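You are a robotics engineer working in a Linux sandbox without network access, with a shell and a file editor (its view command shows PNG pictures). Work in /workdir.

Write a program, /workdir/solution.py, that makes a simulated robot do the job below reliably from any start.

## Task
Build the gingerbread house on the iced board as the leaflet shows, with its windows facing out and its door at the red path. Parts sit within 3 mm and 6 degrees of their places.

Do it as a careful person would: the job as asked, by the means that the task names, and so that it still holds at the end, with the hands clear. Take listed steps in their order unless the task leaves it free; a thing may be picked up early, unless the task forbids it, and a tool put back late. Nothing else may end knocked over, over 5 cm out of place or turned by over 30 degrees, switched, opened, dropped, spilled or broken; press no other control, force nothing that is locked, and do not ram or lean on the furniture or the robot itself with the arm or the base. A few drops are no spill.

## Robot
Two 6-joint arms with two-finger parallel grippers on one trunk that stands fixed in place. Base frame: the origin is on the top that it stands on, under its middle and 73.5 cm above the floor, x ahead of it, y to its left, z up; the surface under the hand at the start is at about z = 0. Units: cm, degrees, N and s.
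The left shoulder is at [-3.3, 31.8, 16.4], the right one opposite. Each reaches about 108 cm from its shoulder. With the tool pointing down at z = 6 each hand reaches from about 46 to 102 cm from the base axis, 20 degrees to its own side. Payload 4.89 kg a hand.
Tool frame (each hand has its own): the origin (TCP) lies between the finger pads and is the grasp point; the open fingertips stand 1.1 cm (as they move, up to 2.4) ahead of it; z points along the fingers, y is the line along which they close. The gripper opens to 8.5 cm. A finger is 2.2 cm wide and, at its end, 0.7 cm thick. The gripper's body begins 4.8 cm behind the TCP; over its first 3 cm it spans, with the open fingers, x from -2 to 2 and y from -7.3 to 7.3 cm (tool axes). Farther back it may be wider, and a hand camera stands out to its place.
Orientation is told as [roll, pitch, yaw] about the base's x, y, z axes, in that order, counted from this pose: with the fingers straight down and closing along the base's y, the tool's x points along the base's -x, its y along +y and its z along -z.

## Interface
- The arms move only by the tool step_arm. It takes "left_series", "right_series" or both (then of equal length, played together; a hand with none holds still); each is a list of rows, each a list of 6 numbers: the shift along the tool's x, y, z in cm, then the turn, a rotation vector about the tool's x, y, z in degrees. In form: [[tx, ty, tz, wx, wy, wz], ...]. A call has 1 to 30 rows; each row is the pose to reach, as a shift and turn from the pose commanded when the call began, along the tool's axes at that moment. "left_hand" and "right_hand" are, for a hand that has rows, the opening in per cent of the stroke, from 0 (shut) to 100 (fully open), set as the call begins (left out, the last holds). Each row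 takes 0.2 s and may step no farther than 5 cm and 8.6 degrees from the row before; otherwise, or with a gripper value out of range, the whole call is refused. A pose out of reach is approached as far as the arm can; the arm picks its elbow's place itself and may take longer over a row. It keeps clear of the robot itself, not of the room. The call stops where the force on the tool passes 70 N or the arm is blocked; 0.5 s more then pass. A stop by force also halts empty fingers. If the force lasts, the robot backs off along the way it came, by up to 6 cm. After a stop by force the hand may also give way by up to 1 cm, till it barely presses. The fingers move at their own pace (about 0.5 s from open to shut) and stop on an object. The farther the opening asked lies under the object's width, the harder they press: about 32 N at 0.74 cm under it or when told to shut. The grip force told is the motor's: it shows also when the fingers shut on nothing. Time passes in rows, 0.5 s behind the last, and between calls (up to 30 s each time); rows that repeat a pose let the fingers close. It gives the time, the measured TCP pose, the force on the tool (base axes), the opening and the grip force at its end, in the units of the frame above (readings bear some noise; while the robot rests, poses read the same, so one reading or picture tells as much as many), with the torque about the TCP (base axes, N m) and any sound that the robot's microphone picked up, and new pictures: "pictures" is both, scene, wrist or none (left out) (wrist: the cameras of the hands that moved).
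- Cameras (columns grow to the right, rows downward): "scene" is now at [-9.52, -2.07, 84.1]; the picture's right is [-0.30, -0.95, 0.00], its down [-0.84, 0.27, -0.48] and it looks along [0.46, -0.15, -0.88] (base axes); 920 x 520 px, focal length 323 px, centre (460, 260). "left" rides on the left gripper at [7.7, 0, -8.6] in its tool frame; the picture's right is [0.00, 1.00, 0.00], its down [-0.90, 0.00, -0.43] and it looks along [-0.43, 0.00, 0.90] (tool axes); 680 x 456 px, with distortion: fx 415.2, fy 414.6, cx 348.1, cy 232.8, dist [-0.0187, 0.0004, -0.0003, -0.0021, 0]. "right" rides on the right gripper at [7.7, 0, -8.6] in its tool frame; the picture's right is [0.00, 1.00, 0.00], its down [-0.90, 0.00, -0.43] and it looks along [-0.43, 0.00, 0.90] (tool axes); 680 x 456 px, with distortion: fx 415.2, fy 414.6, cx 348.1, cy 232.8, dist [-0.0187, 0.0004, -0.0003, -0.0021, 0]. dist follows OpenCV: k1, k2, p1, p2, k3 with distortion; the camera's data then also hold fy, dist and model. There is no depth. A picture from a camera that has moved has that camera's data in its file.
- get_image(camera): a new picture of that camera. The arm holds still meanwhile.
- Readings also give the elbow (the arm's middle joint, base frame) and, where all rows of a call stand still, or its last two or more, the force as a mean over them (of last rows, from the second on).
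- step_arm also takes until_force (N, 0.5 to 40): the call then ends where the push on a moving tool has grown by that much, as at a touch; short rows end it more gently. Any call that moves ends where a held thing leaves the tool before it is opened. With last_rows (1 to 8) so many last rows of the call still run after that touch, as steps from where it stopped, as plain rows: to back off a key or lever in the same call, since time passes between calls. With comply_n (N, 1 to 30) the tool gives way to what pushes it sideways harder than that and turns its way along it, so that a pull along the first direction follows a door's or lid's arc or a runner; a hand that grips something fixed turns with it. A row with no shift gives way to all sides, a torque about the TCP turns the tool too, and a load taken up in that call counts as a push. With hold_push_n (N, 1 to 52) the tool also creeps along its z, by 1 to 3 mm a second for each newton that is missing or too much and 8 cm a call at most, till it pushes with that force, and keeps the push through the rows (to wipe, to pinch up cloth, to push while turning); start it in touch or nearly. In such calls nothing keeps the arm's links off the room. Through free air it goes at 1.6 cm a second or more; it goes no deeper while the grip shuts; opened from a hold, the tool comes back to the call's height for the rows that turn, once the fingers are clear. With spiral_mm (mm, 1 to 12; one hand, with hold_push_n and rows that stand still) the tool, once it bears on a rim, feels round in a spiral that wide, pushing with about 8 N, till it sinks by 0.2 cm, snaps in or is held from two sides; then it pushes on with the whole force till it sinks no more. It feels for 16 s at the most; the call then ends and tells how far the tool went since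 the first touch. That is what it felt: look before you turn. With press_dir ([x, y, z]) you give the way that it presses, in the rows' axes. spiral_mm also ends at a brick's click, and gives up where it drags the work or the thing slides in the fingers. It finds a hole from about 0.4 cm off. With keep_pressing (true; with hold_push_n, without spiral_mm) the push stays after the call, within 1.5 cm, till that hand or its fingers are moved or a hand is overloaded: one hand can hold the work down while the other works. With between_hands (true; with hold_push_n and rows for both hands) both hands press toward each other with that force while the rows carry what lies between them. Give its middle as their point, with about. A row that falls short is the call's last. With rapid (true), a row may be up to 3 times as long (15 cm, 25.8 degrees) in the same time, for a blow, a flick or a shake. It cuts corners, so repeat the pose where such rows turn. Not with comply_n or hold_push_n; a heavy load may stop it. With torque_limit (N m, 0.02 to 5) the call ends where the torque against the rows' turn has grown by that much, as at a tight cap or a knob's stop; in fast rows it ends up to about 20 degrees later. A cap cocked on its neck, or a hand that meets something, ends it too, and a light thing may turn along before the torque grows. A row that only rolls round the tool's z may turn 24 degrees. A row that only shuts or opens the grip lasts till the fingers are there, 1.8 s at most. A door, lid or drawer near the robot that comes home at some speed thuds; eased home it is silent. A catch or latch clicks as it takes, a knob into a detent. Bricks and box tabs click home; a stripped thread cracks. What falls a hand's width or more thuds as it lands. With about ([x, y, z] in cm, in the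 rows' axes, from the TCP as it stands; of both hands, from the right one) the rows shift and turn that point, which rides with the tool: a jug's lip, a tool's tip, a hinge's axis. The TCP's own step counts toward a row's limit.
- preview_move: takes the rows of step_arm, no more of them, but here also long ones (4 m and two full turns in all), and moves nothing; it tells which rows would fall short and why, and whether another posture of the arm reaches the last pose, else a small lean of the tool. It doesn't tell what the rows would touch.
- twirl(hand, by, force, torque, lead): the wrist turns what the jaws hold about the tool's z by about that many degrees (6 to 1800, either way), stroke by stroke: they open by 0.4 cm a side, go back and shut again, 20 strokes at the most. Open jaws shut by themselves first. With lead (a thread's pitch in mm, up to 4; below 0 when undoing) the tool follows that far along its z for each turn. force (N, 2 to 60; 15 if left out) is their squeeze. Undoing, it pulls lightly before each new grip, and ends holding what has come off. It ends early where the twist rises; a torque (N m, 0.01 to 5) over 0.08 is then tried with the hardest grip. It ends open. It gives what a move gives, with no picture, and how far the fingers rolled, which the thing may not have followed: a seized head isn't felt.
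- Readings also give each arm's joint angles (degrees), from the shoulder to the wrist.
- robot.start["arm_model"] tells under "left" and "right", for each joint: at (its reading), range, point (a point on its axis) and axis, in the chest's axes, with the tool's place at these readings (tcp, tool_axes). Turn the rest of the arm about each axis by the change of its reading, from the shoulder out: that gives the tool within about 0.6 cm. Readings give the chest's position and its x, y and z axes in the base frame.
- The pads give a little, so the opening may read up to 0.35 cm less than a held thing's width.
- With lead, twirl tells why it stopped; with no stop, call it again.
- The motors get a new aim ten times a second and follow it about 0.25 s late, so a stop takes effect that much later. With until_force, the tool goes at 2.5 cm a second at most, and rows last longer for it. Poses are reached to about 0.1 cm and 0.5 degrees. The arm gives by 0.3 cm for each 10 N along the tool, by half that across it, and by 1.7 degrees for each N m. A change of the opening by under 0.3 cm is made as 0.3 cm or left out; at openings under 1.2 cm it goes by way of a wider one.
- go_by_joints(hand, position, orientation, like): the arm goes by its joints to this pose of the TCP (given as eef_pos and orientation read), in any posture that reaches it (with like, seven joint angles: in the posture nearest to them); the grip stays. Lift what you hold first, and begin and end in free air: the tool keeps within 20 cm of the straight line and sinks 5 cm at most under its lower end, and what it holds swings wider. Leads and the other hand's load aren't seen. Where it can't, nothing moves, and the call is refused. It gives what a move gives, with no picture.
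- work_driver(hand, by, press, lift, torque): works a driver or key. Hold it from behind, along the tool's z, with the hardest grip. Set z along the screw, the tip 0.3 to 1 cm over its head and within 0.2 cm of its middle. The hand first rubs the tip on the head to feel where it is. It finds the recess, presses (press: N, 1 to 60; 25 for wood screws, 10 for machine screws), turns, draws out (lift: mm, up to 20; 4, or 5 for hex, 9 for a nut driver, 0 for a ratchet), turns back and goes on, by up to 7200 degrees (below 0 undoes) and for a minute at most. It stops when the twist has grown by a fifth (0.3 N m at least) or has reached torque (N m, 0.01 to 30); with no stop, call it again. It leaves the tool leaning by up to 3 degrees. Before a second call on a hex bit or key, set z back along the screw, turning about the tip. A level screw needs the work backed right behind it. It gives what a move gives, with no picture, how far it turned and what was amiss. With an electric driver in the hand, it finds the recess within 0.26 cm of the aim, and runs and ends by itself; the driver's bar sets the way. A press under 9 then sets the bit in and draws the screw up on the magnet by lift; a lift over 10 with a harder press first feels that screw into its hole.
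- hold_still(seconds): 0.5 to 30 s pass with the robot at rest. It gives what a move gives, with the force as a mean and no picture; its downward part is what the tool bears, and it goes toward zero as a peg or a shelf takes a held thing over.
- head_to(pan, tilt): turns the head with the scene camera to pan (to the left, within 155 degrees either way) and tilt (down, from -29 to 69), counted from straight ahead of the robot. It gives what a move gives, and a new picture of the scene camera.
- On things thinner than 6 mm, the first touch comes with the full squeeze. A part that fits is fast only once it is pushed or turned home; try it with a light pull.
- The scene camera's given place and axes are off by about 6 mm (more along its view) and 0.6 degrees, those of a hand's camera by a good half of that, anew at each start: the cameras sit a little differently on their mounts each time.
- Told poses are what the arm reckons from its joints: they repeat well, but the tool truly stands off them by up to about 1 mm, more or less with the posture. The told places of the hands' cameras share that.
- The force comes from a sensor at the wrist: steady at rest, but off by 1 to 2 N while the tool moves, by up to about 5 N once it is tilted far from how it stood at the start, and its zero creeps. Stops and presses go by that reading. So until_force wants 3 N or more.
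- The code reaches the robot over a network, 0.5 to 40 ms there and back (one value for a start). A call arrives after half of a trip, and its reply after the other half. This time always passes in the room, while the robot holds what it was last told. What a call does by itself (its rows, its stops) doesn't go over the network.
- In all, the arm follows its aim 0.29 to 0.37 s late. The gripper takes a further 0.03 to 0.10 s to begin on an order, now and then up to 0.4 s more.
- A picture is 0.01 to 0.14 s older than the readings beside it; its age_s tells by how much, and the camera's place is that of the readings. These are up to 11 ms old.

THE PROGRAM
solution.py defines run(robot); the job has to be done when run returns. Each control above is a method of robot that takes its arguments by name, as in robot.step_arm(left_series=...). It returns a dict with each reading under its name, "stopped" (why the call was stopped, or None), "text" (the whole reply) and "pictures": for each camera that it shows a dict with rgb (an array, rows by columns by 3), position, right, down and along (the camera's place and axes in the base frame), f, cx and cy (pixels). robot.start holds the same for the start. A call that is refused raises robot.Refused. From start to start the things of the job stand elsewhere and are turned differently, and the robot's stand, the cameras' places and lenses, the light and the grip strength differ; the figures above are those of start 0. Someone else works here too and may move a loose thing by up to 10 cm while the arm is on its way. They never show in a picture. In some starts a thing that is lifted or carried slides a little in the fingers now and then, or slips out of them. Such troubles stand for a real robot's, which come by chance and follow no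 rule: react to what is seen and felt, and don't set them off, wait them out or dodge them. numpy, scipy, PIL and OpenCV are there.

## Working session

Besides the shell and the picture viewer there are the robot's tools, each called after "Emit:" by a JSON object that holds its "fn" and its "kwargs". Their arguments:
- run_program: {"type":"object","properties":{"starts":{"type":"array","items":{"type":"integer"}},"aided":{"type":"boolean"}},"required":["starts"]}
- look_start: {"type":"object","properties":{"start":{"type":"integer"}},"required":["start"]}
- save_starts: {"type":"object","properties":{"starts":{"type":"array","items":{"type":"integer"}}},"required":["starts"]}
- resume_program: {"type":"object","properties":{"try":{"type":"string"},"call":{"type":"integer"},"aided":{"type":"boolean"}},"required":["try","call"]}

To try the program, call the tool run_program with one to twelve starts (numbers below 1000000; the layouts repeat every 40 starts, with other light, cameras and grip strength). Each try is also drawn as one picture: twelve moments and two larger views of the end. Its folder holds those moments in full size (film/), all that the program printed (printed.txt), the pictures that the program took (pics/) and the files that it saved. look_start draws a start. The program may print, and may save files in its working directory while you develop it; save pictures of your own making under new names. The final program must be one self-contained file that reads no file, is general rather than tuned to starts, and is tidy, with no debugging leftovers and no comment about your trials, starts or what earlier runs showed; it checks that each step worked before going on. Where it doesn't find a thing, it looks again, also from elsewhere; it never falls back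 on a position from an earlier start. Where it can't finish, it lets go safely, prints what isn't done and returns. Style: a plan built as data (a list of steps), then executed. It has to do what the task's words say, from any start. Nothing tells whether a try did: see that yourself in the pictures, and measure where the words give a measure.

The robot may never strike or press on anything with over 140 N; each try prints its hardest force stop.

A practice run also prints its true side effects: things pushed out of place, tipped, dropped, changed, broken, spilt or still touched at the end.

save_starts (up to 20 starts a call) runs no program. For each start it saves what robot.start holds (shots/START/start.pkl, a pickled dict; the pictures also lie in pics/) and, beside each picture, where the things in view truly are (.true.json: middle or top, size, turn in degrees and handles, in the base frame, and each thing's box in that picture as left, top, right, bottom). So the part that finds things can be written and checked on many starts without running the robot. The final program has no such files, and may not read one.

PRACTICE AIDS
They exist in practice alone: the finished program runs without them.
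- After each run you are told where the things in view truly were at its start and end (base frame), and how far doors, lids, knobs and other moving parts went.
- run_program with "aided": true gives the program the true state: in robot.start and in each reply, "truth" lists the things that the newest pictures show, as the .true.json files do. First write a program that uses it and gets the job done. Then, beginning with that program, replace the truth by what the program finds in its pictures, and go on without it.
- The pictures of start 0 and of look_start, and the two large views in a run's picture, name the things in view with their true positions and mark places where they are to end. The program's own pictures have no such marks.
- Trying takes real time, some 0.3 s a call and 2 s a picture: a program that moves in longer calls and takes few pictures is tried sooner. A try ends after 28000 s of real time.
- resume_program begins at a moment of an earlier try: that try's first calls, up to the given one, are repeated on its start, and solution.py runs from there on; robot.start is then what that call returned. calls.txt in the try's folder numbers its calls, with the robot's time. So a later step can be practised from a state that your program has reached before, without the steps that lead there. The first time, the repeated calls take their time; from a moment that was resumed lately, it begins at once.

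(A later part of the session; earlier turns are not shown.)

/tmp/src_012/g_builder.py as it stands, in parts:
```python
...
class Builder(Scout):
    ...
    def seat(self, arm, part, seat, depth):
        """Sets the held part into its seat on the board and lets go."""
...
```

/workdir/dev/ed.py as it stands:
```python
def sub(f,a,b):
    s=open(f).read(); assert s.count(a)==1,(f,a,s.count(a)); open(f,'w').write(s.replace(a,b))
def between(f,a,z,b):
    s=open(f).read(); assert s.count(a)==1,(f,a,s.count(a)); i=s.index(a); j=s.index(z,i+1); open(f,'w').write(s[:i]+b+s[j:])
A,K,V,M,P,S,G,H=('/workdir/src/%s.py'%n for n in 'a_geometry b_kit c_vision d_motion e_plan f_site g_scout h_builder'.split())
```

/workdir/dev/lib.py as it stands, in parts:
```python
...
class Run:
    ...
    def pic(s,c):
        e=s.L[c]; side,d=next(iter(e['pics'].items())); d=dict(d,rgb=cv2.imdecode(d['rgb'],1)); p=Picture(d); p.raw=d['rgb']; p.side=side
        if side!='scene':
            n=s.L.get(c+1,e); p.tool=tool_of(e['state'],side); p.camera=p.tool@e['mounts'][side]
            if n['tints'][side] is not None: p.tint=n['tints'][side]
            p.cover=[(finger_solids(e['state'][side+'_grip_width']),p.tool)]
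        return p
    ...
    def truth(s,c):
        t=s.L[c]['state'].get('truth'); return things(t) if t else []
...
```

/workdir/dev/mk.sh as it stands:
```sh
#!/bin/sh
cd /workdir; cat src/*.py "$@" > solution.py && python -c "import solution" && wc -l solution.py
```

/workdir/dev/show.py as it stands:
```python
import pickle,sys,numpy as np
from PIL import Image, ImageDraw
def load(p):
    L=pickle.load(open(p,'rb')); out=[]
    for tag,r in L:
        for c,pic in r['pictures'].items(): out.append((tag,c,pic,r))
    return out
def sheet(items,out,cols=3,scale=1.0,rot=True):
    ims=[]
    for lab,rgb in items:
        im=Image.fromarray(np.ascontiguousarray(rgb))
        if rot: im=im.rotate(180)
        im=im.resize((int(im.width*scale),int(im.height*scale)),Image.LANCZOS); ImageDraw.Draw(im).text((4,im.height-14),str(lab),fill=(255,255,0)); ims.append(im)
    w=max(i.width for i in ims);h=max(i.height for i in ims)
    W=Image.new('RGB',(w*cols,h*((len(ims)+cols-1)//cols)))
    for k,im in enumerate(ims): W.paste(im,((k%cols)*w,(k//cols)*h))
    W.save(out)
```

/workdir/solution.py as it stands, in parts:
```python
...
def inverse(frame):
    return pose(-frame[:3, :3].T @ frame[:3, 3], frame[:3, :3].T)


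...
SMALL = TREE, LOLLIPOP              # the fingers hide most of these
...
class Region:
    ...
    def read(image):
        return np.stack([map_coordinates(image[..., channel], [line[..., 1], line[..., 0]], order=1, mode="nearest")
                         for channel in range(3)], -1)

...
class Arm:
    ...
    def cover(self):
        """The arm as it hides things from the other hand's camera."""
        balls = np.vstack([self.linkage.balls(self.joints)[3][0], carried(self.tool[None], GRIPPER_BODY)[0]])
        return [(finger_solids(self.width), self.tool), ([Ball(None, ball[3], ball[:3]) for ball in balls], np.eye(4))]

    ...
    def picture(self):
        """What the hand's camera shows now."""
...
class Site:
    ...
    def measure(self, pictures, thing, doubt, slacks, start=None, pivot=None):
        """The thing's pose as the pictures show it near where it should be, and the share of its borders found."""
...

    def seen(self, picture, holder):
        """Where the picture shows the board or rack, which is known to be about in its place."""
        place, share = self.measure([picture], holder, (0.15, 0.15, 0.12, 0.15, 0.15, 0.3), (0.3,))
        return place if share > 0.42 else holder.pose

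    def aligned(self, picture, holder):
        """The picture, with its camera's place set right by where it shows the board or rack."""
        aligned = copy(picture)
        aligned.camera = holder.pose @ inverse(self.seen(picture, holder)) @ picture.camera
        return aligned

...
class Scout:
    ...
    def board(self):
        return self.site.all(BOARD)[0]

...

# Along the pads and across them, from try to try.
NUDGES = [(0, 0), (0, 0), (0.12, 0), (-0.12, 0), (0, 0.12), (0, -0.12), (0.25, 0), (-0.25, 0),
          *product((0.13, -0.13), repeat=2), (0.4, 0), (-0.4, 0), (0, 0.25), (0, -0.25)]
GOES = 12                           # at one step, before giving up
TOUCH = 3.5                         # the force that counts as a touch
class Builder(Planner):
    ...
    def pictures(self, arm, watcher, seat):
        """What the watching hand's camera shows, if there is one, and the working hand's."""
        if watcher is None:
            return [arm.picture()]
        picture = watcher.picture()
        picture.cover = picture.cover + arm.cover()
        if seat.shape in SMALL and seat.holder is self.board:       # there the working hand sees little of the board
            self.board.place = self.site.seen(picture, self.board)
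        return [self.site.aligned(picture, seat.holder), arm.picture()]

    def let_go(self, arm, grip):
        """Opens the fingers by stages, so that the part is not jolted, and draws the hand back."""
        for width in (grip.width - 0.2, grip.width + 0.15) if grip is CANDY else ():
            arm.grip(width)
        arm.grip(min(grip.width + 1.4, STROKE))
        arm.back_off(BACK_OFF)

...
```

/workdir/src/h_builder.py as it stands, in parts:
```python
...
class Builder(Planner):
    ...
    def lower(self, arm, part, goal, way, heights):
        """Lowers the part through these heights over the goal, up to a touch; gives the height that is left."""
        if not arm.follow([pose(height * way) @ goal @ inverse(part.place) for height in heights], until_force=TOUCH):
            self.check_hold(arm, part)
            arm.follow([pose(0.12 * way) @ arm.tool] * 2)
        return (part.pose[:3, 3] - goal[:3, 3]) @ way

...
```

```bash
cd /workdir; cat > /tmp/e4.py <<'EOF'
exec(open('/workdir/dev/ed.py').read())
between(H,"        picture = watcher.picture()\n","    def let_go(",'''        watched, own = watcher.picture(), arm.picture()
        watched.cover = watched.cover + arm.cover()
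        if seat.shape in SMALL and seat.holder is self.board:       # these seats have no lead-in
            self.board.place = self.site.seen([watched, own], self.board)
        return [self.site.aligned(watched, seat.holder), own]

''')
sub(S,'''    def seen(self, picture, holder):
        """Where the picture shows the board or rack, which is known to be about in its place."""
        place, share = self.measure([picture], holder,''','''    def seen(self, pictures, holder):
        """Where the pictures show the board or rack, which is known to be about in its place."""
        place, share = self.measure(pictures, holder,''')
sub(S,"inverse(self.seen(picture, holder))","inverse(self.seen([picture], holder))")
between(H,"# Along the pads and across them","GOES = 12",'''# Along the pads and across them, from try to try: straight twice, then ever farther out.
NUDGES = [(0, 0), *sorted(product(0.125 * np.arange(-3, 4), 0.115 * np.arange(-2, 3)),
                          key=lambda nudge: np.hypot(nudge[0], 1.5 * nudge[1]))[:19]]
''')
EOF
python /tmp/e4.py; dev/mk.sh dev/tail.py; python -c "
import solution,numpy as np; print(np.round(solution.NUDGES,2).tolist())"; grep -n -B14 -A3 "SETBACK" runs/047_start32/trace.txt | grep -v "  \. \|measure" | cut -c1-170 | head -30; awk '/do lollipop/{n++} n>=1' runs/047_start29/trace.txt | grep "lower\|plumb\|show\|post_watcher  \|choose\|NOTED\|SETBACK" | cut -c1-150 | head -24
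```

```text
2454 solution.py
[[0.0, 0.0], [0.0, 0.0], [-0.12, 0.0], [0.12, 0.0], [0.0, -0.12], [0.0, 0.12], [-0.12, -0.12], [-0.12, 0.12], [0.12, -0.12], [0.12, 0.12], [-0.25, 0.0], [0.25, 0.0], [-0.25, -0.12], [-0.25, 0.12], [0.25, -0.12], [0.25, 0.12], [0.0, -0.23], [0.0, 0.23], [-0.12, -0.23], [-0.12, 0.23]]
785-        [353 1095s]   TRUE held off (tool) [-0.04 -0.05  0.15] yaw -96.0 tilt 5 vs <33.18,-7.04,25.43 h-162.8 t0.3>
786-        [353 1095s] post_watcher left lollipop <33.18,-7.04,25.43 h-162.8 t0.3>
787-        [356 1114s] post_watcher  -> right cpu3.7
790-        [357 1115s]   TRUE held off (tool) [-0.05 -0.06  0.16] yaw -96.0 tilt 5 vs <33.18,-7.06,25.43 h-162.8 t0.3>
791-        [357 1115s] gauge left lollipop ( ) 0.20
792-          [357 1115s] trace  -> (<33.12,-6.87,25.38 h-162.8 t5.3> 0.86) 
793-          [357 1115s] trace  -> (<33.10,-6.88,25.38 h-162.7 t5.1> 0.92) cpu1.7
794-        [357 1115s] gauge  -> True cpu2.0
795-        [357 1115s] hover left lollipop lollipop<31.67,-19.11,5.73 h167.2 t0.2>
796-          [361 1137s]   TRUE held off (tool) [-0.01 -0.01  0.09] yaw -126.0 tilt 1 vs <31.68,-19.07,9.40 h167.5 t0.2>
798-      [362 1138s]   TRUE held off (tool) [-0.01 -0.02  0.09] yaw -126.0 tilt 1 vs <31.67,-19.07,9.40 h167.5 t0.2>
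799:    [362 1138s] SETBACK in set_in the lollipop has turned too far in the fingers
800-[362 1138s] do lollipop
801-  [362 1138s] clear_hands 
802-    [362 1138s] deliver left lollipop lollipop<22.07,-23.56,1.10 h90.0 t85.0>
  [428 1125s] choose lollipop -> (Move(0.59 right lollipop <45.12,-67.09,1.12 h33.3 t84.4> grasp0.44<0.00,2.00,-3.00 h135.0 t90.0> to lollipop<40.27,-
      [441 1166s] lower right lollipop <40.27,-55.01,1.10 h45.0 t85.0> [0. 0. 1.] .. -> 0.09 
    [451 1199s] NOTED lollipop <40.29,-54.97,1.10 h45.7 t83.5> askew True depth 0.0 (array([ 0.08,  0.02, -0.09]), 43.0, 95)
  [457 1226s] choose lollipop -> (Move(1.00 right lollipop <40.29,-54.97,1.10 h45.7 t83.5> grasp2.2<0.00,1.55,0.90 h90.0 t45.0> to lollipop<34.15,-44.
      [469 1260s] post_watcher  -> left 
      [473 1270s] lower right lollipop <34.33,-44.41,5.53 h165.3 t0.1> [0. 0. 1.] .. -> 1.05 
      [479 1285s] lower right lollipop <34.32,-44.42,5.53 h165.3 t0.1> [0. 0. 1.] .. -> 1.02 
      [485 1299s] lower right lollipop <34.36,-44.31,5.53 h165.4 t0.1> [0. 0. 1.] .. -> 1.03 
      [491 1313s] lower right lollipop <34.29,-44.54,5.53 h165.4 t0.2> [0. 0. 1.] .. -> 0.92 
      [497 1327s] lower right lollipop <34.44,-44.46,5.53 h165.4 t0.2> [0. 0. 1.] .. -> 0.98 
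      [503 1342s] lower right lollipop <34.21,-44.39,5.53 h165.4 t0.1> [0. 0. 1.] .. -> 0.90 
      [509 1356s] lower right lollipop <34.39,-44.18,5.53 h165.4 t0.2> [0. 0. 1.] .. -> 1.01 
      [515 1370s] lower right lollipop <34.26,-44.66,5.53 h165.3 t0.1> [0. 0. 1.] .. -> 0.94 
      [521 1384s] lower right lollipop <34.49,-44.33,5.53 h165.4 t0.2> [0. 0. 1.] .. -> 1.00 
      [527 1398s] lower right lollipop <34.24,-44.26,5.53 h165.4 t0.2> [0. 0. 1.] .. -> 0.97 
      [533 1413s] lower right lollipop <34.42,-44.58,5.53 h165.4 t0.2> [0. 0. 1.] .. -> 0.98 
      [539 1429s] lower right lollipop <34.17,-44.52,5.53 h165.4 t0.2> [0. 0. 1.] .. -> 0.28 
    [546 1438s] NOTED lollipop <34.33,-44.43,5.53 h165.4 t0.2> lollipop (array([-0.13, -0.07,  0.22]), -171.0, 0)
```

```bash
cd /workdir; sed -i 's/np.hypot(nudge\[0\], 1.5 \* nudge\[1\])/np.hypot(nudge[0], 1.7 * nudge[1])/' src/h_builder.py; dev/mk.sh dev/tail.py
```

```text
2454 solution.py
```

Emit:
{"fn": "run_program", "kwargs": {"starts": [45,60,48,41,44,46,50,51,53,56], "aided": true}}

```text
start 45: the program ran to its end; ended at 1534 s after 513 calls; force stops 0; side effects: none; picture: runs/048_start45/film.png
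truly, at the start (base frame, cm): iced stone board middle [35.4, -10.3, 1.1], turned -96.0 degrees; gingerbread wall middle [23.5, 11.5, 3.4], turned -90.0 degrees; gingerbread wall middle [29.5, 11.5, 3.4], turned -90.0 degrees; door gable middle [35.5, 11.5, 5.9], turned -90.0 degrees; window gable middle [41.5, 11.5, 6.6], turned -90.0 degrees; gingerbread roof middle [27.6, -35.1, 1.1], turned 80.0 degrees; gingerbread roof middle [11.4, -28.2, 1.1], turned -177.0 degrees; pink ridge wafer middle [10.9, -16.1, 0.8], turned -121.0 degrees; red chimney middle [38.5, -31.9, 1.5], turned 31.0 degrees; biscuit tree middle [43.5, -35.5, 3.7], turned -90.0 degrees; biscuit tree middle [43.5, -28.7, 3.7], turned -90.0 degrees; orange lollipop middle [55.0, -37.1, 1.2], turned -118.0 degrees; gingerbread leaflet middle [58.0, -11.9, 13.3], turned -91.0 degrees; black round brush middle [38.0, 31.0, 6.9], turned -90.0 degrees; pink round brush middle [38.0, 36.0, 6.9], turned -90.0 degrees
truly, at the end (base frame, cm): iced stone board middle [35.4, -10.3, 1.1], turned -96.0 degrees; gingerbread wall middle [34.9, -13.8, 4.4], turned -6.0 degrees; door gable middle [31.3, -9.7, 6.9], turned -96.0 degrees; window gable middle [39.3, -10.6, 7.6], turned 84.0 degrees; gingerbread roof middle [35.7, -6.1, 8.9], turned 84.0 degrees; gingerbread roof middle [34.8, -14.3, 8.9], turned -96.0 degrees; pink ridge wafer middle [35.4, -10.1, 11.7], turned -96.0 degrees; red chimney middle [39.0, -32.6, 1.5], turned 29.0 degrees; biscuit tree middle [43.5, -35.5, 3.7], turned -90.0 degrees; biscuit tree middle [43.5, -28.7, 3.7], turned -90.0 degrees; orange lollipop middle [55.0, -37.1, 1.2], turned -118.0 degrees; black round brush middle [38.0, 31.0, 6.9], turned -90.0 degrees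; pink round brush middle [38.0, 36.0, 6.9], turned -90.0 degrees
chimney: the fingers found no hold on the chimney.
chimney: the fingers found no hold on the chimney.
chimney: the fingers found no hold on the chimney.
chimney: the fingers found no hold on the chimney.
chimney: the fingers found no hold on the chimney.
chimney: the fingers found no hold on the chimney.
chimney: the fingers found no hold on the chimney.
chimney: the fingers found no hold on the chimney.
chimney: the fingers found no hold on the chimney.
chimney: the fingers found no hold on the chimney.
chimney: the fingers found no hold on the chimney.
Not done: chimney, left tree, right tree, lollipop.
VERDICT ['chimney off 25.16 tilt 0 yaw 35', 'left tree off 30.17 tilt 0 yaw 6', 'right tree off 11.02 tilt 0 yaw 6', 'lollipop off 32.55 tilt 95 yaw 0']
calls 513 clock 1534.3 cpu 157

start 60: the program ran to its end; ended at 1101 s after 386 calls; force stops 0; side effects: none; picture: runs/048_start60/film.png
truly, at the start (base frame, cm): iced stone board middle [40.3, -9.7, 1.1], turned -89.0 degrees; gingerbread wall middle [28.5, 11.5, 3.4], turned -90.0 degrees; gingerbread wall middle [34.5, 11.5, 3.4], turned -90.0 degrees; door gable middle [40.5, 11.5, 5.9], turned -90.0 degrees; window gable middle [46.5, 11.5, 6.6], turned -90.0 degrees; gingerbread roof middle [25.5, -34.5, 1.1], turned 109.0 degrees; gingerbread roof middle [38.8, -33.3, 1.1], turned -6.0 degrees; pink ridge wafer middle [18.4, -5.4, 0.8], turned 63.0 degrees; red chimney middle [20.9, 4.3, 1.5], turned 144.0 degrees; biscuit tree middle [48.5, -35.5, 3.7], turned -90.0 degrees; biscuit tree middle [48.5, -28.7, 3.7], turned -90.0 degrees; orange lollipop middle [24.0, -24.4, 1.2], turned -24.0 degrees;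 gingerbread leaflet middle [61.6, -8.8, 13.3], turned -91.0 degrees; black round brush middle [43.0, 31.0, 6.9], turned -90.0 degrees; pink round brush middle [43.0, 36.0, 6.9], turned -90.0 degrees
truly, at the end (base frame, cm): iced stone board middle [40.3, -9.7, 1.1], turned -89.0 degrees; gingerbread wall middle [40.2, -6.1, 4.4], turned -178.0 degrees; gingerbread wall middle [40.3, -13.4, 4.4], turned 1.0 degrees; door gable middle [36.3, -9.8, 6.9], turned -88.0 degrees; window gable middle [44.2, -9.6, 7.6], turned 92.0 degrees; gingerbread roof middle [40.3, -13.8, 8.9], turned -88.0 degrees; gingerbread roof middle [40.2, -5.5, 8.9], turned 92.0 degrees; pink ridge wafer middle [40.2, -9.7, 11.7], turned 92.0 degrees; red chimney middle [44.3, -9.5, 13.9], turned 1.0 degrees; biscuit tree middle [43.4, -18.6, 4.7], turned -89.0 degrees; biscuit tree middle [35.5, -0.8, 4.7], turned -88.0 degrees; orange lollipop middle [34.6, -18.3, 4.1], turned -157.0 degrees; black round brush middle [43.0, 31.0, 6.9], turned -90.0 degrees; pink round brush middle [43.0, 36.0, 6.9], turned -90.0 degrees; red paint pot middle [33.0, 36.5, 1.2], turned -90.0 degrees
VERDICT OK
calls 386 clock 1100.7 cpu 104

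start 48: the program ran to its end; ended at 1199 s after 391 calls; force stops 0; side effects: none; picture: runs/048_start48/film.png
truly, at the start (base frame, cm): iced stone board middle [38.8, -37.0, 1.1], turned -92.0 degrees; gingerbread wall middle [28.5, -13.5, 3.4], turned -90.0 degrees; gingerbread wall middle [34.5, -13.5, 3.4], turned -90.0 degrees; door gable middle [40.5, -13.5, 5.9], turned -90.0 degrees; window gable middle [46.5, -13.5, 6.6], turned -90.0 degrees; gingerbread roof middle [36.4, -58.7, 1.1], turned 175.0 degrees; pink ridge wafer middle [22.9, -33.8, 0.8], turned 159.0 degrees; red chimney middle [36.4, -69.1, 1.5], turned -18.0 degrees; biscuit tree middle [48.5, -60.5, 3.7], turned -90.0 degrees; biscuit tree middle [48.5, -53.7, 3.7], turned -90.0 degrees; black round brush middle [43.0, 6.0, 6.9], turned -90.0 degrees; gingerbread leaflet middle [60.6, -28.3, 13.3], turned -88.0 degrees; pink round brush middle [43.0, 11.0, 6.9], turned -90.0 degrees; paint set leaflet middle [62.9, 30.0, 13.3], turned -90.0 degrees; red paint pot middle [33.0, 11.5, 1.2], turned -90.0 degrees; blue paint pot middle [25.5, 11.5, 1.2], turned -90.0 degrees
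truly, at the end (base frame, cm): iced stone board middle [38.8, -37.0, 1.1], turned -92.0 degrees; gingerbread wall middle [39.0, -33.4, 4.4], turned 178.0 degrees; gingerbread wall middle [38.7, -40.6, 4.4], turned -2.0 degrees; door gable middle [34.8, -36.9, 6.9], turned -92.0 degrees; window gable middle [42.8, -37.0, 7.6], turned 88.0 degrees; gingerbread roof middle [38.7, -41.1, 8.9], turned -91.0 degrees; gingerbread roof middle [39.0, -32.8, 8.9], turned 89.0 degrees; pink ridge wafer middle [38.9, -36.9, 11.7], turned 89.0 degrees; red chimney middle [42.8, -37.0, 13.9], turned 178.0 degrees; biscuit tree middle [41.6, -46.0, 4.7], turned -92.0 degrees; biscuit tree middle [34.7, -27.8, 4.7], turned -92.0 degrees; orange lollipop middle [32.8, -45.3, 4.1], turned -118.0 degrees; paint set leaflet middle [62.9, 30.0, 13.3], turned -90.0 degrees; pink round brush middle [43.0, 11.0, 6.9], turned -90.0 degrees; paint stand middle [38.2, 30.0, 1.5], turned -90.0 degrees; black round brush middle [43.0, 6.0, 6.9], turned -90.0 degrees
lollipop: the right arm was stopped on its way.
VERDICT OK
calls 391 clock 1198.9 cpu 129

start 41: the program ran to its end; ended at 1076 s after 361 calls; force stops 0; side effects: none; picture: runs/048_start41/film.png
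truly, at the start (base frame, cm): iced stone board middle [35.0, -11.0, 1.1], turned -90.0 degrees; gingerbread wall middle [23.5, 11.5, 3.4], turned -90.0 degrees; gingerbread wall middle [29.5, 11.5, 3.4], turned -90.0 degrees; door gable middle [35.5, 11.5, 5.9], turned -90.0 degrees; window gable middle [41.5, 11.5, 6.6], turned -90.0 degrees; gingerbread roof middle [5.4, -24.0, 1.1], turned 36.0 degrees; gingerbread roof middle [31.0, -32.6, 1.1], turned -137.0 degrees; pink ridge wafer middle [17.1, -6.0, 0.8], turned 148.0 degrees; red chimney middle [20.5, -22.3, 1.5], turned 16.0 degrees; biscuit tree middle [43.5, -35.5, 3.7], turned -90.0 degrees; biscuit tree middle [43.5, -28.7, 3.7], turned -90.0 degrees; gingerbread leaflet middle [57.8, -9.7, 13.3], turned -89.0 degrees; black round brush middle [38.0, 31.0, 6.9], turned -90.0 degrees; pink round brush middle [38.0, 36.0, 6.9], turned -90.0 degrees
truly, at the end (base frame, cm): iced stone board middle [35.0, -11.0, 1.1], turned -90.0 degrees; gingerbread wall middle [35.0, -7.4, 4.4], turned 180.0 degrees; gingerbread wall middle [35.0, -14.6, 4.4], turned 0.0 degrees; door gable middle [31.0, -11.0, 6.9], turned -90.0 degrees; window gable middle [39.0, -11.0, 7.6], turned 90.0 degrees; gingerbread roof middle [35.1, -6.9, 8.9], turned 90.0 degrees; gingerbread roof middle [34.9, -15.1, 8.9], turned -90.0 degrees; pink ridge wafer middle [35.0, -11.0, 11.7], turned 90.0 degrees; red chimney middle [39.2, -11.1, 13.9], turned -90.0 degrees; biscuit tree middle [38.0, -19.9, 4.7], turned -90.0 degrees; biscuit tree middle [30.5, -2.0, 4.7], turned -90.0 degrees; orange lollipop middle [29.2, -19.5, 4.1], turned -143.0 degrees; black round brush middle [38.0, 31.0, 6.9], turned -90.0 degrees; pink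 round brush middle [38.0, 36.0, 6.9], turned -90.0 degrees
right wall: the right arm was stopped on its way.
right tree: the tree slipped out of the fingers.
VERDICT OK
calls 361 clock 1076.2 cpu 117

start 44: the program ran to its end; ended at 912 s after 313 calls; force stops 0; side effects: none; picture: runs/048_start44/film.png
truly, at the start (base frame, cm): iced stone board middle [34.4, -11.5, 1.1], turned -91.0 degrees; gingerbread wall middle [23.5, 11.5, 3.4], turned -90.0 degrees; gingerbread wall middle [29.5, 11.5, 3.4], turned -90.0 degrees; door gable middle [35.5, 11.5, 5.9], turned -90.0 degrees; window gable middle [41.5, 11.5, 6.6], turned -90.0 degrees; gingerbread roof middle [9.9, -25.9, 1.1], turned -24.0 degrees; gingerbread roof middle [53.5, -37.8, 1.1], turned -62.0 degrees; pink ridge wafer middle [11.3, 11.9, 0.8], turned 52.0 degrees; red chimney middle [15.3, -4.6, 1.5], turned -114.0 degrees; biscuit tree middle [43.5, -35.5, 3.7], turned -90.0 degrees; biscuit tree middle [43.5, -28.7, 3.7], turned -90.0 degrees; orange lollipop middle [27.0, -33.8, 1.2], turned -42.0 degrees; gingerbread leaflet middle [56.5, -8.6, 13.3], turned -91.0 degrees; black round brush middle [38.0, 31.0, 6.9], turned -90.0 degrees
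truly, at the end (base frame, cm): iced stone board middle [34.4, -11.5, 1.1], turned -91.0 degrees; gingerbread wall middle [34.4, -8.0, 4.4], turned 179.0 degrees; gingerbread wall middle [34.3, -15.1, 4.4], turned -1.0 degrees; door gable middle [30.3, -11.4, 6.9], turned -91.0 degrees; window gable middle [38.4, -11.6, 7.6], turned 89.0 degrees; gingerbread roof middle [34.4, -7.4, 8.9], turned 89.0 degrees; gingerbread roof middle [34.2, -15.7, 8.9], turned -91.0 degrees; pink ridge wafer middle [34.3, -11.5, 11.7], turned 88.0 degrees; red chimney middle [38.2, -11.6, 13.9], turned 89.0 degrees; biscuit tree middle [30.0, -2.4, 4.7], turned -91.0 degrees; biscuit tree middle [37.2, -20.6, 4.7], turned -91.0 degrees; orange lollipop middle [28.4, -19.9, 4.1], turned -146.0 degrees; black round brush middle [38.0, 31.0, 6.9], turned -90.0 degrees; pink round brush middle [38.0, 36.0, 6.9], turned -90.0 degrees
VERDICT OK
calls 313 clock 912.3 cpu 75

start 46: the program ran to its end; ended at 1481 s after 478 calls; force stops 0; side effects: none; picture: runs/048_start46/film.png
truly, at the start (base frame, cm): iced stone board middle [40.7, -17.0, 1.1], turned -91.0 degrees; gingerbread wall middle [28.5, 6.5, 3.4], turned -90.0 degrees; gingerbread wall middle [34.5, 6.5, 3.4], turned -90.0 degrees; door gable middle [40.5, 6.5, 5.9], turned -90.0 degrees; window gable middle [46.5, 6.5, 6.6], turned -90.0 degrees; gingerbread roof middle [22.3, -28.8, 1.1], turned -138.0 degrees; gingerbread roof middle [38.9, -38.1, 1.1], turned 179.0 degrees; pink ridge wafer middle [13.8, -8.6, 0.8], turned -68.0 degrees; biscuit tree middle [48.5, -40.5, 3.7], turned -90.0 degrees; biscuit tree middle [48.5, -33.7, 3.7], turned -90.0 degrees; orange lollipop middle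 [30.4, -41.4, 1.2], turned 30.0 degrees; gingerbread leaflet middle [62.9, -16.0, 13.3], turned -90.0 degrees; black round brush middle [43.0, 26.0, 6.9], turned -90.0 degrees
truly, at the end (base frame, cm): iced stone board middle [40.7, -17.0, 1.1], turned -91.0 degrees; gingerbread wall middle [40.8, -13.4, 4.4], turned 179.0 degrees; gingerbread wall middle [40.6, -20.6, 4.4], turned -1.0 degrees; door gable middle [36.7, -16.9, 6.9], turned -91.0 degrees; window gable middle [44.7, -17.1, 7.6], turned 88.0 degrees; gingerbread roof middle [40.6, -21.1, 8.9], turned -93.0 degrees; gingerbread roof middle [40.8, -12.9, 8.9], turned 89.0 degrees; pink ridge wafer middle [40.7, -17.1, 11.7], turned -92.0 degrees; red chimney middle [44.7, -17.2, 13.9], turned 179.0 degrees; biscuit tree middle [43.5, -26.0, 4.7], turned -91.0 degrees; biscuit tree middle [36.4, -8.0, 4.7], turned -92.0 degrees; orange lollipop middle [34.7, -25.4, 4.1], turned -158.0 degrees; black round brush middle [43.0, 26.0, 6.9], turned -90.0 degrees; pink round brush middle [43.0, 31.0, 6.9], turned -90.0 degrees; red paint pot middle [33.0, 31.5, 1.2], turned -90.0 degrees
right roof: the right arm was stopped on its way.
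VERDICT OK
calls 478 clock 1480.6 cpu 183

start 50: the program ran to its end; ended at 1038 s after 344 calls; force stops 0; side effects: none; picture: runs/048_start50/film.png
truly, at the start (base frame, cm): iced stone board middle [36.3, -11.6, 1.1], turned -89.0 degrees; gingerbread wall middle [23.5, 11.5, 3.4], turned -90.0 degrees; gingerbread wall middle [29.5, 11.5, 3.4], turned -90.0 degrees; door gable middle [35.5, 11.5, 5.9], turned -90.0 degrees; window gable middle [41.5, 11.5, 6.6], turned -90.0 degrees; gingerbread roof middle [7.0, -19.0, 1.1], turned -87.0 degrees; gingerbread roof middle [16.5, -29.2, 1.1], turned 102.0 degrees; pink ridge wafer middle [18.9, -14.2, 0.8], turned -28.0 degrees; red chimney middle [12.9, 1.0, 1.5], turned -116.0 degrees; biscuit tree middle [43.5, -35.5, 3.7], turned -90.0 degrees; biscuit tree middle [43.5, -28.7, 3.7], turned -90.0 degrees; orange lollipop middle [28.3, -39.0, 1.2], turned -96.0 degrees; gingerbread leaflet middle [57.8, -11.2, 13.3], turned -91.0 degrees; black round brush middle [38.0, 31.0, 6.9], turned -90.0 degrees; pink round brush middle [38.0, 36.0, 6.9], turned -90.0 degrees
truly, at the end (base frame, cm): iced stone board middle [36.3, -11.6, 1.1], turned -89.0 degrees; gingerbread wall middle [36.2, -8.0, 4.4], turned -179.0 degrees; gingerbread wall middle [36.3, -15.2, 4.4], turned 1.0 degrees; door gable middle [32.2, -11.7, 6.9], turned -89.0 degrees; window gable middle [40.3, -11.5, 7.6], turned 91.0 degrees; gingerbread roof middle [36.3, -15.7, 8.9], turned -89.0 degrees; gingerbread roof middle [36.2, -7.5, 8.9], turned 91.0 degrees; pink ridge wafer middle [36.3, -11.6, 11.7], turned -88.0 degrees; red chimney middle [40.3, -11.5, 13.9], turned 91.0 degrees; biscuit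 tree middle [39.5, -20.5, 4.7], turned -88.0 degrees; biscuit tree middle [31.6, -2.6, 4.7], turned -88.0 degrees; orange lollipop middle [30.7, -20.2, 4.1], turned 130.0 degrees; black round brush middle [38.0, 31.0, 6.9], turned -90.0 degrees; pink round brush middle [38.0, 36.0, 6.9], turned -90.0 degrees
lollipop: the left arm was stopped on its way.
VERDICT OK
calls 344 clock 1038.3 cpu 94

start 51: the program ran to its end; ended at 814 s after 276 calls; force stops 0; side effects: none; picture: runs/048_start51/film.png
truly, at the start (base frame, cm): iced stone board middle [38.4, -12.9, 1.1], turned -176.0 degrees; gingerbread wall middle [28.5, 6.5, 3.4], turned -90.0 degrees; gingerbread wall middle [34.5, 6.5, 3.4], turned -90.0 degrees; door gable middle [40.5, 6.5, 5.9], turned -90.0 degrees; window gable middle [46.5, 6.5, 6.6], turned -90.0 degrees; gingerbread roof middle [38.9, -36.0, 1.1], turned -172.0 degrees; pink ridge wafer middle [17.8, -23.6, 0.8], turned 147.0 degrees; red chimney middle [22.7, -0.6, 1.5], turned -83.0 degrees; biscuit tree middle [48.5, -40.5, 3.7], turned -90.0 degrees; biscuit tree middle [48.5, -33.7, 3.7], turned -90.0 degrees; orange lollipop middle [41.4, -47.3, 1.2], turned 123.0 degrees; gingerbread leaflet middle [62.9, -16.0, 13.3], turned -90.0 degrees; black round brush middle [43.0, 26.0, 6.9], turned -90.0 degrees; pink round brush middle [43.0, 31.0, 6.9], turned -90.0 degrees
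truly, at the end (base frame, cm): iced stone board middle [38.4, -12.9, 1.1], turned -176.0 degrees; gingerbread wall middle [42.0, -12.7, 4.4], turned 94.0 degrees; gingerbread wall middle [34.8, -13.2, 4.4], turned -86.0 degrees; door gable middle [38.2, -8.9, 6.9], turned -176.0 degrees; window gable middle [38.7, -16.9, 7.6], turned 4.0 degrees; gingerbread roof middle [34.3, -13.2, 8.9], turned -176.0 degrees; gingerbread roof middle [42.6, -12.7, 8.9], turned 4.0 degrees; pink ridge wafer middle [38.5, -13.0, 11.7], turned -176.0 degrees; red chimney middle [38.7, -16.9, 13.9], turned 94.0 degrees; biscuit tree middle [47.2, -7.8, 4.7], turned 4.0 degrees; biscuit tree middle [29.7, -16.4, 4.7], turned 4.0 degrees; orange lollipop middle [29.6, -7.7, 4.1], turned 119.0 degrees; pink round brush middle [43.0, 31.0, 6.9], turned -90.0 degrees; black round brush middle [43.0, 26.0, 6.9], turned -90.0 degrees; red paint pot middle [33.0, 31.5, 1.2], turned -90.0 degrees
VERDICT OK
calls 276 clock 813.8 cpu 70

start 53: the program ran to its end; ended at 863 s after 292 calls; force stops 0; side effects: none; picture: runs/048_start53/film.png
truly, at the start (base frame, cm): iced stone board middle [34.9, -10.5, 1.1], turned -94.0 degrees; gingerbread wall middle [23.5, 11.5, 3.4], turned -90.0 degrees; gingerbread wall middle [29.5, 11.5, 3.4], turned -90.0 degrees; door gable middle [35.5, 11.5, 5.9], turned -90.0 degrees; window gable middle [41.5, 11.5, 6.6], turned -90.0 degrees; gingerbread roof middle [11.4, -28.8, 1.1], turned 62.0 degrees; gingerbread roof middle [24.2, -32.9, 1.1], turned -170.0 degrees; pink ridge wafer middle [18.6, -12.4, 0.8], turned 6.0 degrees; red chimney middle [16.2, 7.8, 1.5], turned -71.0 degrees; biscuit tree middle [43.5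, -35.5, 3.7], turned -90.0 degrees; biscuit tree middle [43.5, -28.7, 3.7], turned -90.0 degrees; orange lollipop middle [34.7, -34.4, 1.2], turned 156.0 degrees; gingerbread leaflet middle [57.3, -23.7, 13.3], turned -90.0 degrees; black round brush middle [38.0, 31.0, 6.9], turned -90.0 degrees; pink round brush middle [38.0, 36.0, 6.9], turned -90.0 degrees
truly, at the end (base frame, cm): iced stone board middle [34.9, -10.5, 1.1], turned -94.0 degrees; gingerbread wall middle [35.1, -6.8, 4.4], turned 176.0 degrees; gingerbread wall middle [34.6, -14.0, 4.4], turned -4.0 degrees; door gable middle [30.9, -10.2, 6.9], turned -93.0 degrees; window gable middle [38.8, -10.7, 7.6], turned 86.0 degrees; gingerbread roof middle [34.6, -14.5, 8.9], turned -94.0 degrees; gingerbread roof middle [35.2, -6.3, 8.9], turned 86.0 degrees; pink ridge wafer middle [34.8, -10.4, 11.7], turned -93.0 degrees; red chimney middle [38.8, -10.7, 13.9], turned 176.0 degrees; biscuit tree middle [37.4, -19.6, 4.7], turned -94.0 degrees; biscuit tree middle [31.0, -1.2, 4.7], turned -94.0 degrees; orange lollipop middle [28.6, -18.6, 4.1], turned -100.0 degrees; black round brush middle [38.0, 31.0, 6.9], turned -90.0 degrees; pink round brush middle [38.0, 36.0, 6.9], turned -90.0 degrees
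VERDICT OK
calls 292 clock 862.6 cpu 93

start 56: the program ran to its end; ended at 1297 s after 427 calls; force stops 0; side effects: none; picture: runs/048_start56/film.png
truly, at the start (base frame, cm): iced stone board middle [31.3, -11.3, 1.1], turned -91.0 degrees; gingerbread wall middle [18.5, 11.5, 3.4], turned -90.0 degrees; gingerbread wall middle [24.5, 11.5, 3.4], turned -90.0 degrees; door gable middle [30.5, 11.5, 5.9], turned -90.0 degrees; window gable middle [36.5, 11.5, 6.6], turned -90.0 degrees; gingerbread roof middle [0.7, -14.8, 1.1], turned 18.0 degrees; gingerbread roof middle [26.8, -36.4, 1.1], turned 9.0 degrees; pink ridge wafer middle [11.3, -4.6, 0.8], turned 179.0 degrees; red chimney middle [18.3, -19.8, 1.5], turned -71.0 degrees; biscuit tree middle [38.5, -35.5, 3.7], turned -90.0 degrees; biscuit tree middle [38.5, -28.7, 3.7], turned -90.0 degrees; orange lollipop middle [10.6, -27.3, 1.2], turned -123.0 degrees; gingerbread leaflet middle [52.5, -5.0, 13.3], turned -89.0 degrees
truly, at the end (base frame, cm): iced stone board middle [31.3, -11.3, 1.1], turned -91.0 degrees; gingerbread wall middle [31.3, -7.8, 4.4], turned 179.0 degrees; gingerbread wall middle [31.2, -15.0, 4.4], turned -1.0 degrees; door gable middle [27.2, -11.3, 6.9], turned -91.0 degrees; window gable middle [35.3, -11.5, 7.6], turned 89.0 degrees; gingerbread roof middle [31.1, -15.5, 8.9], turned -91.0 degrees; gingerbread roof middle [31.3, -7.2, 8.9], turned 89.0 degrees; pink ridge wafer middle [31.3, -11.4, 11.7], turned -92.0 degrees; red chimney middle [35.2, -11.5, 13.9], turned 89.0 degrees; biscuit tree middle [34.1, -20.4, 4.7], turned -91.0 degrees; biscuit tree middle [27.0, -2.2, 4.7], turned -91.0 degrees; orange lollipop middle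 [25.3, -19.7, 4.1], turned -142.0 degrees; black round brush middle [33.0, 31.0, 6.9], turned -90.0 degrees; pink round brush middle [33.0, 36.0, 6.9], turned -90.0 degrees; paint set leaflet middle [52.9, 55.0, 13.3], turned -90.0 degrees
left roof: the roof slipped out of the fingers.
left roof: the roof slipped out of the fingers.
left roof: the left arm was stopped on its way.
VERDICT OK
calls 427 clock 1297.1 cpu 119
```

```bash
cd /workdir; awk '/do chimney/{n++} n==1||n==2' runs/048_start45/trace.txt | grep -v "measure (.*wafer\|board ->" | cut -c1-190 | head -62; grep "NOTED chimney\|choose chimney" runs/048_start45/trace.txt | cut -c1-190 | tail -8
```

```text
[186 543s] do chimney
  [186 543s] clear_hands 
  [186 543s] choose chimney -> (Move(1.82 right chimney <38.42,-32.05,0.00 h11.7 t0.0> grasp2.0<0.00,0.00,3.30 h180.0 t0.0> to chimney<39.33,-10.52,12.43 h-96.1 t0.4>)) 
  [186 543s] take right chimney grasp2.0<0.00,0.00,3.30 h180.0 t0.0>
    [189 552s]   . right w 4.0 f 0.0 F [-0.4, -1.7, 2.0] z 25.49  
    [190 556s] sight  chimney
      [190 556s] measure () chimney -> (<38.56,-32.08,-0.00 h12.4 t0.0> 0.34) 
      [190 556s] identify  whole -> (<38.58,-31.88,-0.07 h31.7 t0.1> 0.63) 
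    [190 556s] sight  -> True 
  [190 556s] take  -> False 
[190 556s] do chimney
  [190 556s] clear_hands 
  [190 556s] choose chimney -> (Move(3.45 right chimney <38.58,-31.88,-0.07 h31.7 t0.1> grasp2.0<0.00,0.00,3.30 h180.0 t0.0> to chimney<39.33,-10.52,12.43 h-96.1 t0.4>)) 
  [190 556s] take right chimney grasp2.0<0.00,0.00,3.30 h180.0 t0.0>
    [191 559s] sight  chimney
      [191 559s] measure () chimney -> (<38.54,-31.88,-0.01 h31.4 t0.0> 1.00) 
    [191 559s] sight  -> True 
    [192 561s]   . right w 4.0 f 0.0 F [-0.5, 0.3, 1.0] z 6.84  
    [192 561s] sight  chimney
      [192 561s] measure () chimney -> (<38.55,-31.88,-0.00 h31.3 t0.1> 0.85) 
    [192 561s] sight  -> True 
    [193 565s]   . right w 4.0 f 0.1 F [-0.3, -0.1, 1.0] z 3.36  
    [193 565s] sight  chimney
      [193 565s] measure () chimney -> (<38.57,-31.85,-0.01 h31.2 t0.1> 0.85) 
    [193 565s] sight  -> True 
    [194 566s]   . right w 4.0 f 0.1 F [0.0, -0.9, 1.2] z 3.26  
    [195 567s]   . right w 2.41 f 0.1 F [0.1, -0.8, 1.3] z 3.26  
    [196 568s]   . right w 1.94 f 1.8 F [0.0, -0.8, 1.5] z 3.26  
    [197 569s]   . right w 2.45 f 0.1 F [0.0, -0.9, 1.1] z 3.26  
    [198 571s]   . right w 1.8 f 0.1 F [0.1, -0.8, 1.5] z 3.28 stopped in row 2 (right hand): the held thing left the tool; the comma 
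    [199 572s]   . right w 2.41 f 0.0 F [0.0, -0.7, 1.5] z 3.28  
    [200 573s]   . right w 1.8 f 0.1 F [0.0, -0.6, 1.4] z 3.28  
    [201 575s]   . right w 2.41 f 0.1 F [0.0, -0.8, 1.4] z 3.28  
    [202 576s]   . right w 1.8 f 0.1 F [-0.2, -0.7, 1.4] z 3.28  
    [202 576s] let_go right 
      [203 577s]   . right w 3.38 f 0.0 F [-0.4, -0.7, 1.5] z 3.28  
  [204 579s] SETBACK in take the fingers found no hold on the chimney
    [394 1171s] NOTED chimney <38.88,-32.35,0.04 h-153.5 t0.5> askew True depth 0.0 (array([-0.07,  0.04, -0.04]), 30.0, 0)
  [402 1211s] choose chimney -> (Move(2.51 left chimney <38.88,-32.35,0.04 h-153.5 t0.5> grasp2.0<0.35,-0.00,3.25 h-0.0 t15.0> to chimney<39.32,-10.70,12.44 h-96.1 t0.2>)) 
    [426 1268s] NOTED chimney <38.86,-32.28,0.06 h-150.4 t1.5> askew True depth 0.0 (array([ 0.04, -0.08, -0.06]), 30.0, 0)
  [434 1310s] choose chimney -> (Move(3.97 left chimney <38.86,-32.28,0.06 h-150.4 t1.5> grasp2.0<0.67,0.00,3.12 h180.0 t30.0> to chimney<39.34,-10.68,12.45 h-96.2 t0.2>)) 
    [456 1362s] NOTED chimney <38.94,-32.39,-0.05 h-150.0 t4.7> askew True depth 0.0 (array([-0.09, -0.02,  0.06]), 29.0, 0)
  [464 1404s] choose chimney -> (Move(2.75 left chimney <38.94,-32.39,-0.05 h-150.0 t4.7> grasp2.0<0.00,0.00,3.30 h180.0 t0.0> to chimney<39.33,-10.71,12.45 h-96.1 t0.2>)) 
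    [486 1454s] NOTED chimney <39.03,-32.52,0.02 h-149.6 t0.0> askew True depth 0.0 (array([-0.13,  0.02, -0.02]), 30.0, 0)
  [494 1497s] choose chimney -> (Move(4.58 left chimney <39.03,-32.52,0.02 h-149.6 t0.0> grasp2.0<0.67,-0.00,3.12 h-0.0 t30.0> to chimney<39.34,-10.71,12.45 h-96.2 t0.2>)) 
```

```bash
cd /workdir; awk '/do chimney/{n++} n>=3' runs/048_start45/trace.txt | grep " \. .* w 1\.[0-9]* f" | cut -c1-110 | head -14; python - <<'EOF'
exec(open('/workdir/dev/lib.py').read())
R=Run('048_start45')
for c in (195,196,197,198,199):
    t=R.L[c]['state']['text']; print(c,R.L[c]['args'],[l for l in t.split('\n') if 'stopped' in l or 'sound' in l.lower() or 'heard' in l.lower()])
for c in (193,204,212,230):
    print(c,[(t['centre'],t['yaw'],t['tilt'],t.get('size')) for t in R.truth(c) if 'chimney' in t['name']])
ims=[]
for c in (193,204): 
    p=R.pic(c); ims.append(p.raw)
Image.fromarray(np.hstack(ims)).save('/tmp/a.png')
EOF
for d in runs/04[78]_* runs/039_*; do awk -v d=$d '/take (left|right) chimney/{s=1;o=""} s&&/ \. .* w (1\.[0-9]*|2\.0[0-9]*) f/{o=o" "$6"/"$8} /take  -> True/&&s{print substr(d,6),o; s=0}' $d/trace.txt; done | head -30
```

```text
    [226 659s]   . right w 1.84 f 0.1 F [-0.6, -0.4, 1.0] z 3.38  
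    [228 662s]   . right w 1.84 f 0.1 F [-0.5, -0.3, 1.1] z 3.37  
    [230 664s]   . right w 1.8 f 1.0 F [-0.8, -0.5, 0.8] z 3.36  
    [232 667s]   . right w 1.8 f 0.3 F [-0.7, -0.4, 0.9] z 3.35  
    [258 760s]   . left w 1.87 f 0.1 F [0.4, 0.1, -0.8] z 3.41  
    [260 763s]   . left w 1.87 f 0.0 F [0.5, 0.1, -0.6] z 3.4  
    [262 765s]   . left w 1.8 f 0.9 F [0.1, 0.2, -0.6] z 3.39  
    [264 768s]   . left w 1.8 f 0.1 F [0.3, 0.1, -0.6] z 3.38  
    [289 857s]   . left w 1.91 f 0.1 F [-0.1, -0.2, 0.3] z 3.33  
    [291 859s]   . left w 1.8 f 0.0 F [0.1, -0.1, 0.0] z 3.33  
    [293 861s]   . left w 1.8 f 0.1 F [0.0, 0.0, 0.0] z 3.34  
    [295 864s]   . left w 1.76 f 1.5 F [0.4, 0.0, 0.3] z 3.34  
    [319 950s]   . left w 1.87 f 0.1 F [-0.1, 0.7, -0.3] z 3.25  
    [321 952s]   . left w 1.8 f 0.0 F [-0.1, 0.7, -0.1] z 3.25  
195 {'right_hand': 28.30188679245283, 'pictures': 'none'} []
196 {'right_hand': 21.933962264150942, 'pictures': 'none'} []
197 {'right_hand': 28.30188679245283, 'pictures': 'none'} []
198 {'right_hand': 21.462264150943394, 'pictures': 'none'} ['stopped in row 2 (right hand): the held thing left the tool; the commanded pose is now the measured one']
199 {'right_hand': 28.30188679245283, 'pictures': 'none'} []
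193 [([38.5, -31.9, 1.5], 31.0, 0, [2.0, 2.0, 3.0])]
204 [([38.5, -31.8, 1.5], 31.0, 0, [2.0, 2.0, 3.0])]
212 [([38.5, -31.8, 1.5], 31.0, 0, [2.0, 2.0, 3.0])]
230 [([38.6, -31.9, 1.5], 31.0, 0, [2.0, 2.0, 3.0])]
047_start29  1.95/3.7
047_start32  1.96/1.9 1.96/2.2
047_start33  1.96/2.9
047_start35  1.96/2.5
047_start37  1.96/2.5
047_start38  1.95/3.4
047_start45  1.94/2.3
047_start52  1.96/1.8 1.96/2.7
048_start41  1.96/1.9 1.96/2.9
048_start44  1.9/1.4 1.87/3.1
048_start46  1.96/3.4
048_start48  1.85/0.0 1.88/0.9 1.85/2.2
048_start50  1.96/2.7
048_start51  1.96/1.7 1.96/2.8
048_start53  1.92/1.3 1.92/2.7
048_start56  1.91/0.2 1.91/1.9 1.88/5.2
048_start60  1.96/3.0
039_start12  1.93/0.9 1.93/2.9
039_start18  1.96/2.2
039_start29  1.95/2.6
039_start33  1.96/2.6
039_start35  1.96/2.7
039_start36  1.96/3.1
```

View /tmp/a.png

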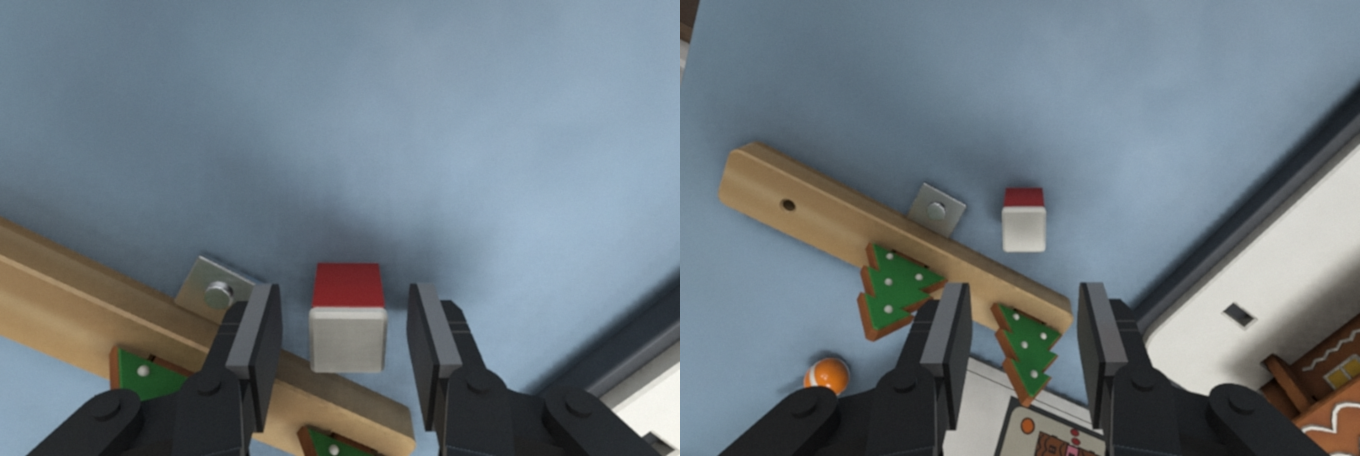

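```bash
cd /workdir; for d in runs/04[78]_* runs/03[789]_*; do awk -v d=$d '/take (left|right) chimney/{s=1;o=$4" "$7" "$8} s&&/ \. .* w (1\.[0-9]*|2\.0[0-9]*) f/{o=o" "$6"/"$8} /take  -> True|no hold/&&s{print substr(d,6),o; s=0}' $d/trace.txt; done | grep -v "1.9[3-7]/[2-9][.0-9]*$" ; echo WAFER; for d in runs/04[78]_*; do awk -v d=$d '/take (left|right) wafer/{s=1;o=$4" "$7" "$8} s&&/ \. .* w (1\.[0-9]*|2\.[0-3][0-9]*) f/{o=o" "$6"/"$8} /take  -> True|no hold/&&s{print substr(d,6),o; s=0}' $d/trace.txt; done; grep -rl "left the tool" runs/0[34]*/trace.txt | wc -l;  grep -B1 "left the tool" runs/0[34]*/trace.txt | grep -A1 " \. " | grep "left the tool" | cut -c6-130 | head
```

```text
048_start44 right h-90.0 t0.0> 1.9/1.4 1.87/3.1
048_start45 right h180.0 t0.0> 1.94/1.8 1.8/0.1 1.8/0.1 1.8/0.1
048_start45 right h-90.0 t0.0> 1.84/0.1 1.84/0.1 1.8/1.0 1.8/0.3
048_start45 left h-90.0 t15.0> 1.87/0.1 1.87/0.0 1.8/0.9 1.8/0.1
048_start45 left h90.0 t15.0> 1.91/0.1 1.8/0.0 1.8/0.1 1.76/1.5
048_start45 left h-90.0 t15.0> 1.87/0.1 1.8/0.0 1.8/0.0 1.8/0.0
048_start45 left h-90.0 t0.0> 1.91/0.1 1.8/0.0 1.8/0.1 1.76/1.5
048_start45 left h180.0 t15.0> 1.87/0.0 1.8/0.4 1.8/0.1 1.76/1.5
048_start45 left h-0.0 t15.0> 1.84/0.0 1.84/0.1 1.8/1.4 1.8/0.2
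048_start45 left h180.0 t30.0> 1.84/0.1 1.84/0.0 1.8/1.4 1.8/0.6
048_start45 left h180.0 t0.0> 1.91/0.3 1.8/0.2 1.8/0.0 1.76/1.0
048_start45 left h-0.0 t30.0> 1.84/0.1 1.84/0.0 1.8/0.9 1.8/0.1
048_start48 right h-0.0 t0.0> 1.85/0.0 1.88/0.9 1.85/2.2
048_start53 right h-90.0 t0.0> 1.92/1.3 1.92/2.7
048_start56 left h-0.0 t0.0> 1.91/0.2 1.91/1.9 1.88/5.2
037_start47 right h180.0 t15.0> 1.97/1.1 1.97/1.7
037_start47 right h-90.0 t15.0> 1.9/0.7 1.9/1.2
037_start47 right h90.0 t15.0> 1.97/0.6 1.9/2.4
037_start79 right h180.0 t0.0> 1.85/0.1 1.85/0.0
038_start12 left h180.0 t0.0> 1.93/1.0 1.89/2.2
WAFER
047_start29 right h90.0 t30.0> 2.21/1.6
047_start32 right h-90.0 t0.0> 2.21/0.8 2.16/2.0
047_start33 left h-90.0 t15.0> 2.2/2.1
047_start35 right h90.0 t0.0> 2.2/1.2
047_start37 left h-90.0 t0.0> 2.2/0.8 2.17/2.1
047_start38 right h-90.0 t0.0> 2.16/2.3
047_start45 left h-90.0 t0.0> 2.2/1.4
047_start52 left h90.0 t15.0> 2.16/1.6
048_start41 right h90.0 t0.0> 2.21/0.2 2.16/1.4
048_start44 left h90.0 t0.0> 2.21/1.6
048_start45 left h-90.0 t0.0> 2.2/1.3
048_start46 left h-90.0 t0.0> 2.2/0.8 2.16/3.2
048_start48 left h-90.0 t0.0> 2.21/0.1 2.15/2.5
048_start50 right h90.0 t0.0> 2.2/0.9 2.16/2.4
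048_start51 right h90.0 t15.0> 2.2/1.8
048_start53 right h-90.0 t0.0> 2.16/1.8
048_start56 left h90.0 t15.0> 2.2/1.2
048_start60 right h90.0 t0.0> 2.16/2.6
28
034_start13/trace.txt:    [121 384s]   . left w 1.33 f 0.0 F [-0.1, 0.4, -0.4] z 6.08 stopped in row 6 (left hand): the held 
034_start3/trace.txt:        [35 132s]   . right w 0.45 f 0.0 F [-0.3, 0.6, 0.0] z 11.24 stopped in row 22 (right hand): the 
034_start3/trace.txt:        [139 423s]   . left w 1.31 f 0.0 F [-0.3, -0.1, 0.6] z 12.53 stopped in row 2 (left hand): the h
035_start14/trace.txt:    [65 213s]   . right w 5.89 f 3.0 F [0.5, 0.4, -0.5] z 3.38 stopped in row 2 (right hand): the held 
035_start14/trace.txt:  [67 216s]   . right w 5.73 f 0.1 F [0.6, 0.3, -0.9] z 11.26 stopped in row 5 (right hand): the held t
035_start14/trace.txt:    [94 296s]   . left w 5.82 f 3.2 F [0.6, -0.7, 0.1] z 4.61 stopped in row 2 (left hand): the held th
035_start14/trace.txt:    [171 507s]   . right w 5.89 f 2.6 F [0.4, 0.2, -0.6] z 3.41 stopped in row 2 (right hand): the held
036_start42/trace.txt:    [56 208s]   . left w 5.88 f 2.6 F [0.0, 0.6, 0.2] z 2.13 stopped in row 2 (left hand): the held thi
036_start42/trace.txt:    [85 282s]   . right w 5.4 f 0.0 F [-0.7, -0.1, -0.2] z 3.75 stopped in row 4 (right hand): the held
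036_start54/trace.txt:    [167 544s]   . left w 5.88 f 3.1 F [0.1, 0.0, 0.2] z 2.24 stopped in row 2 (left hand): the held th
```

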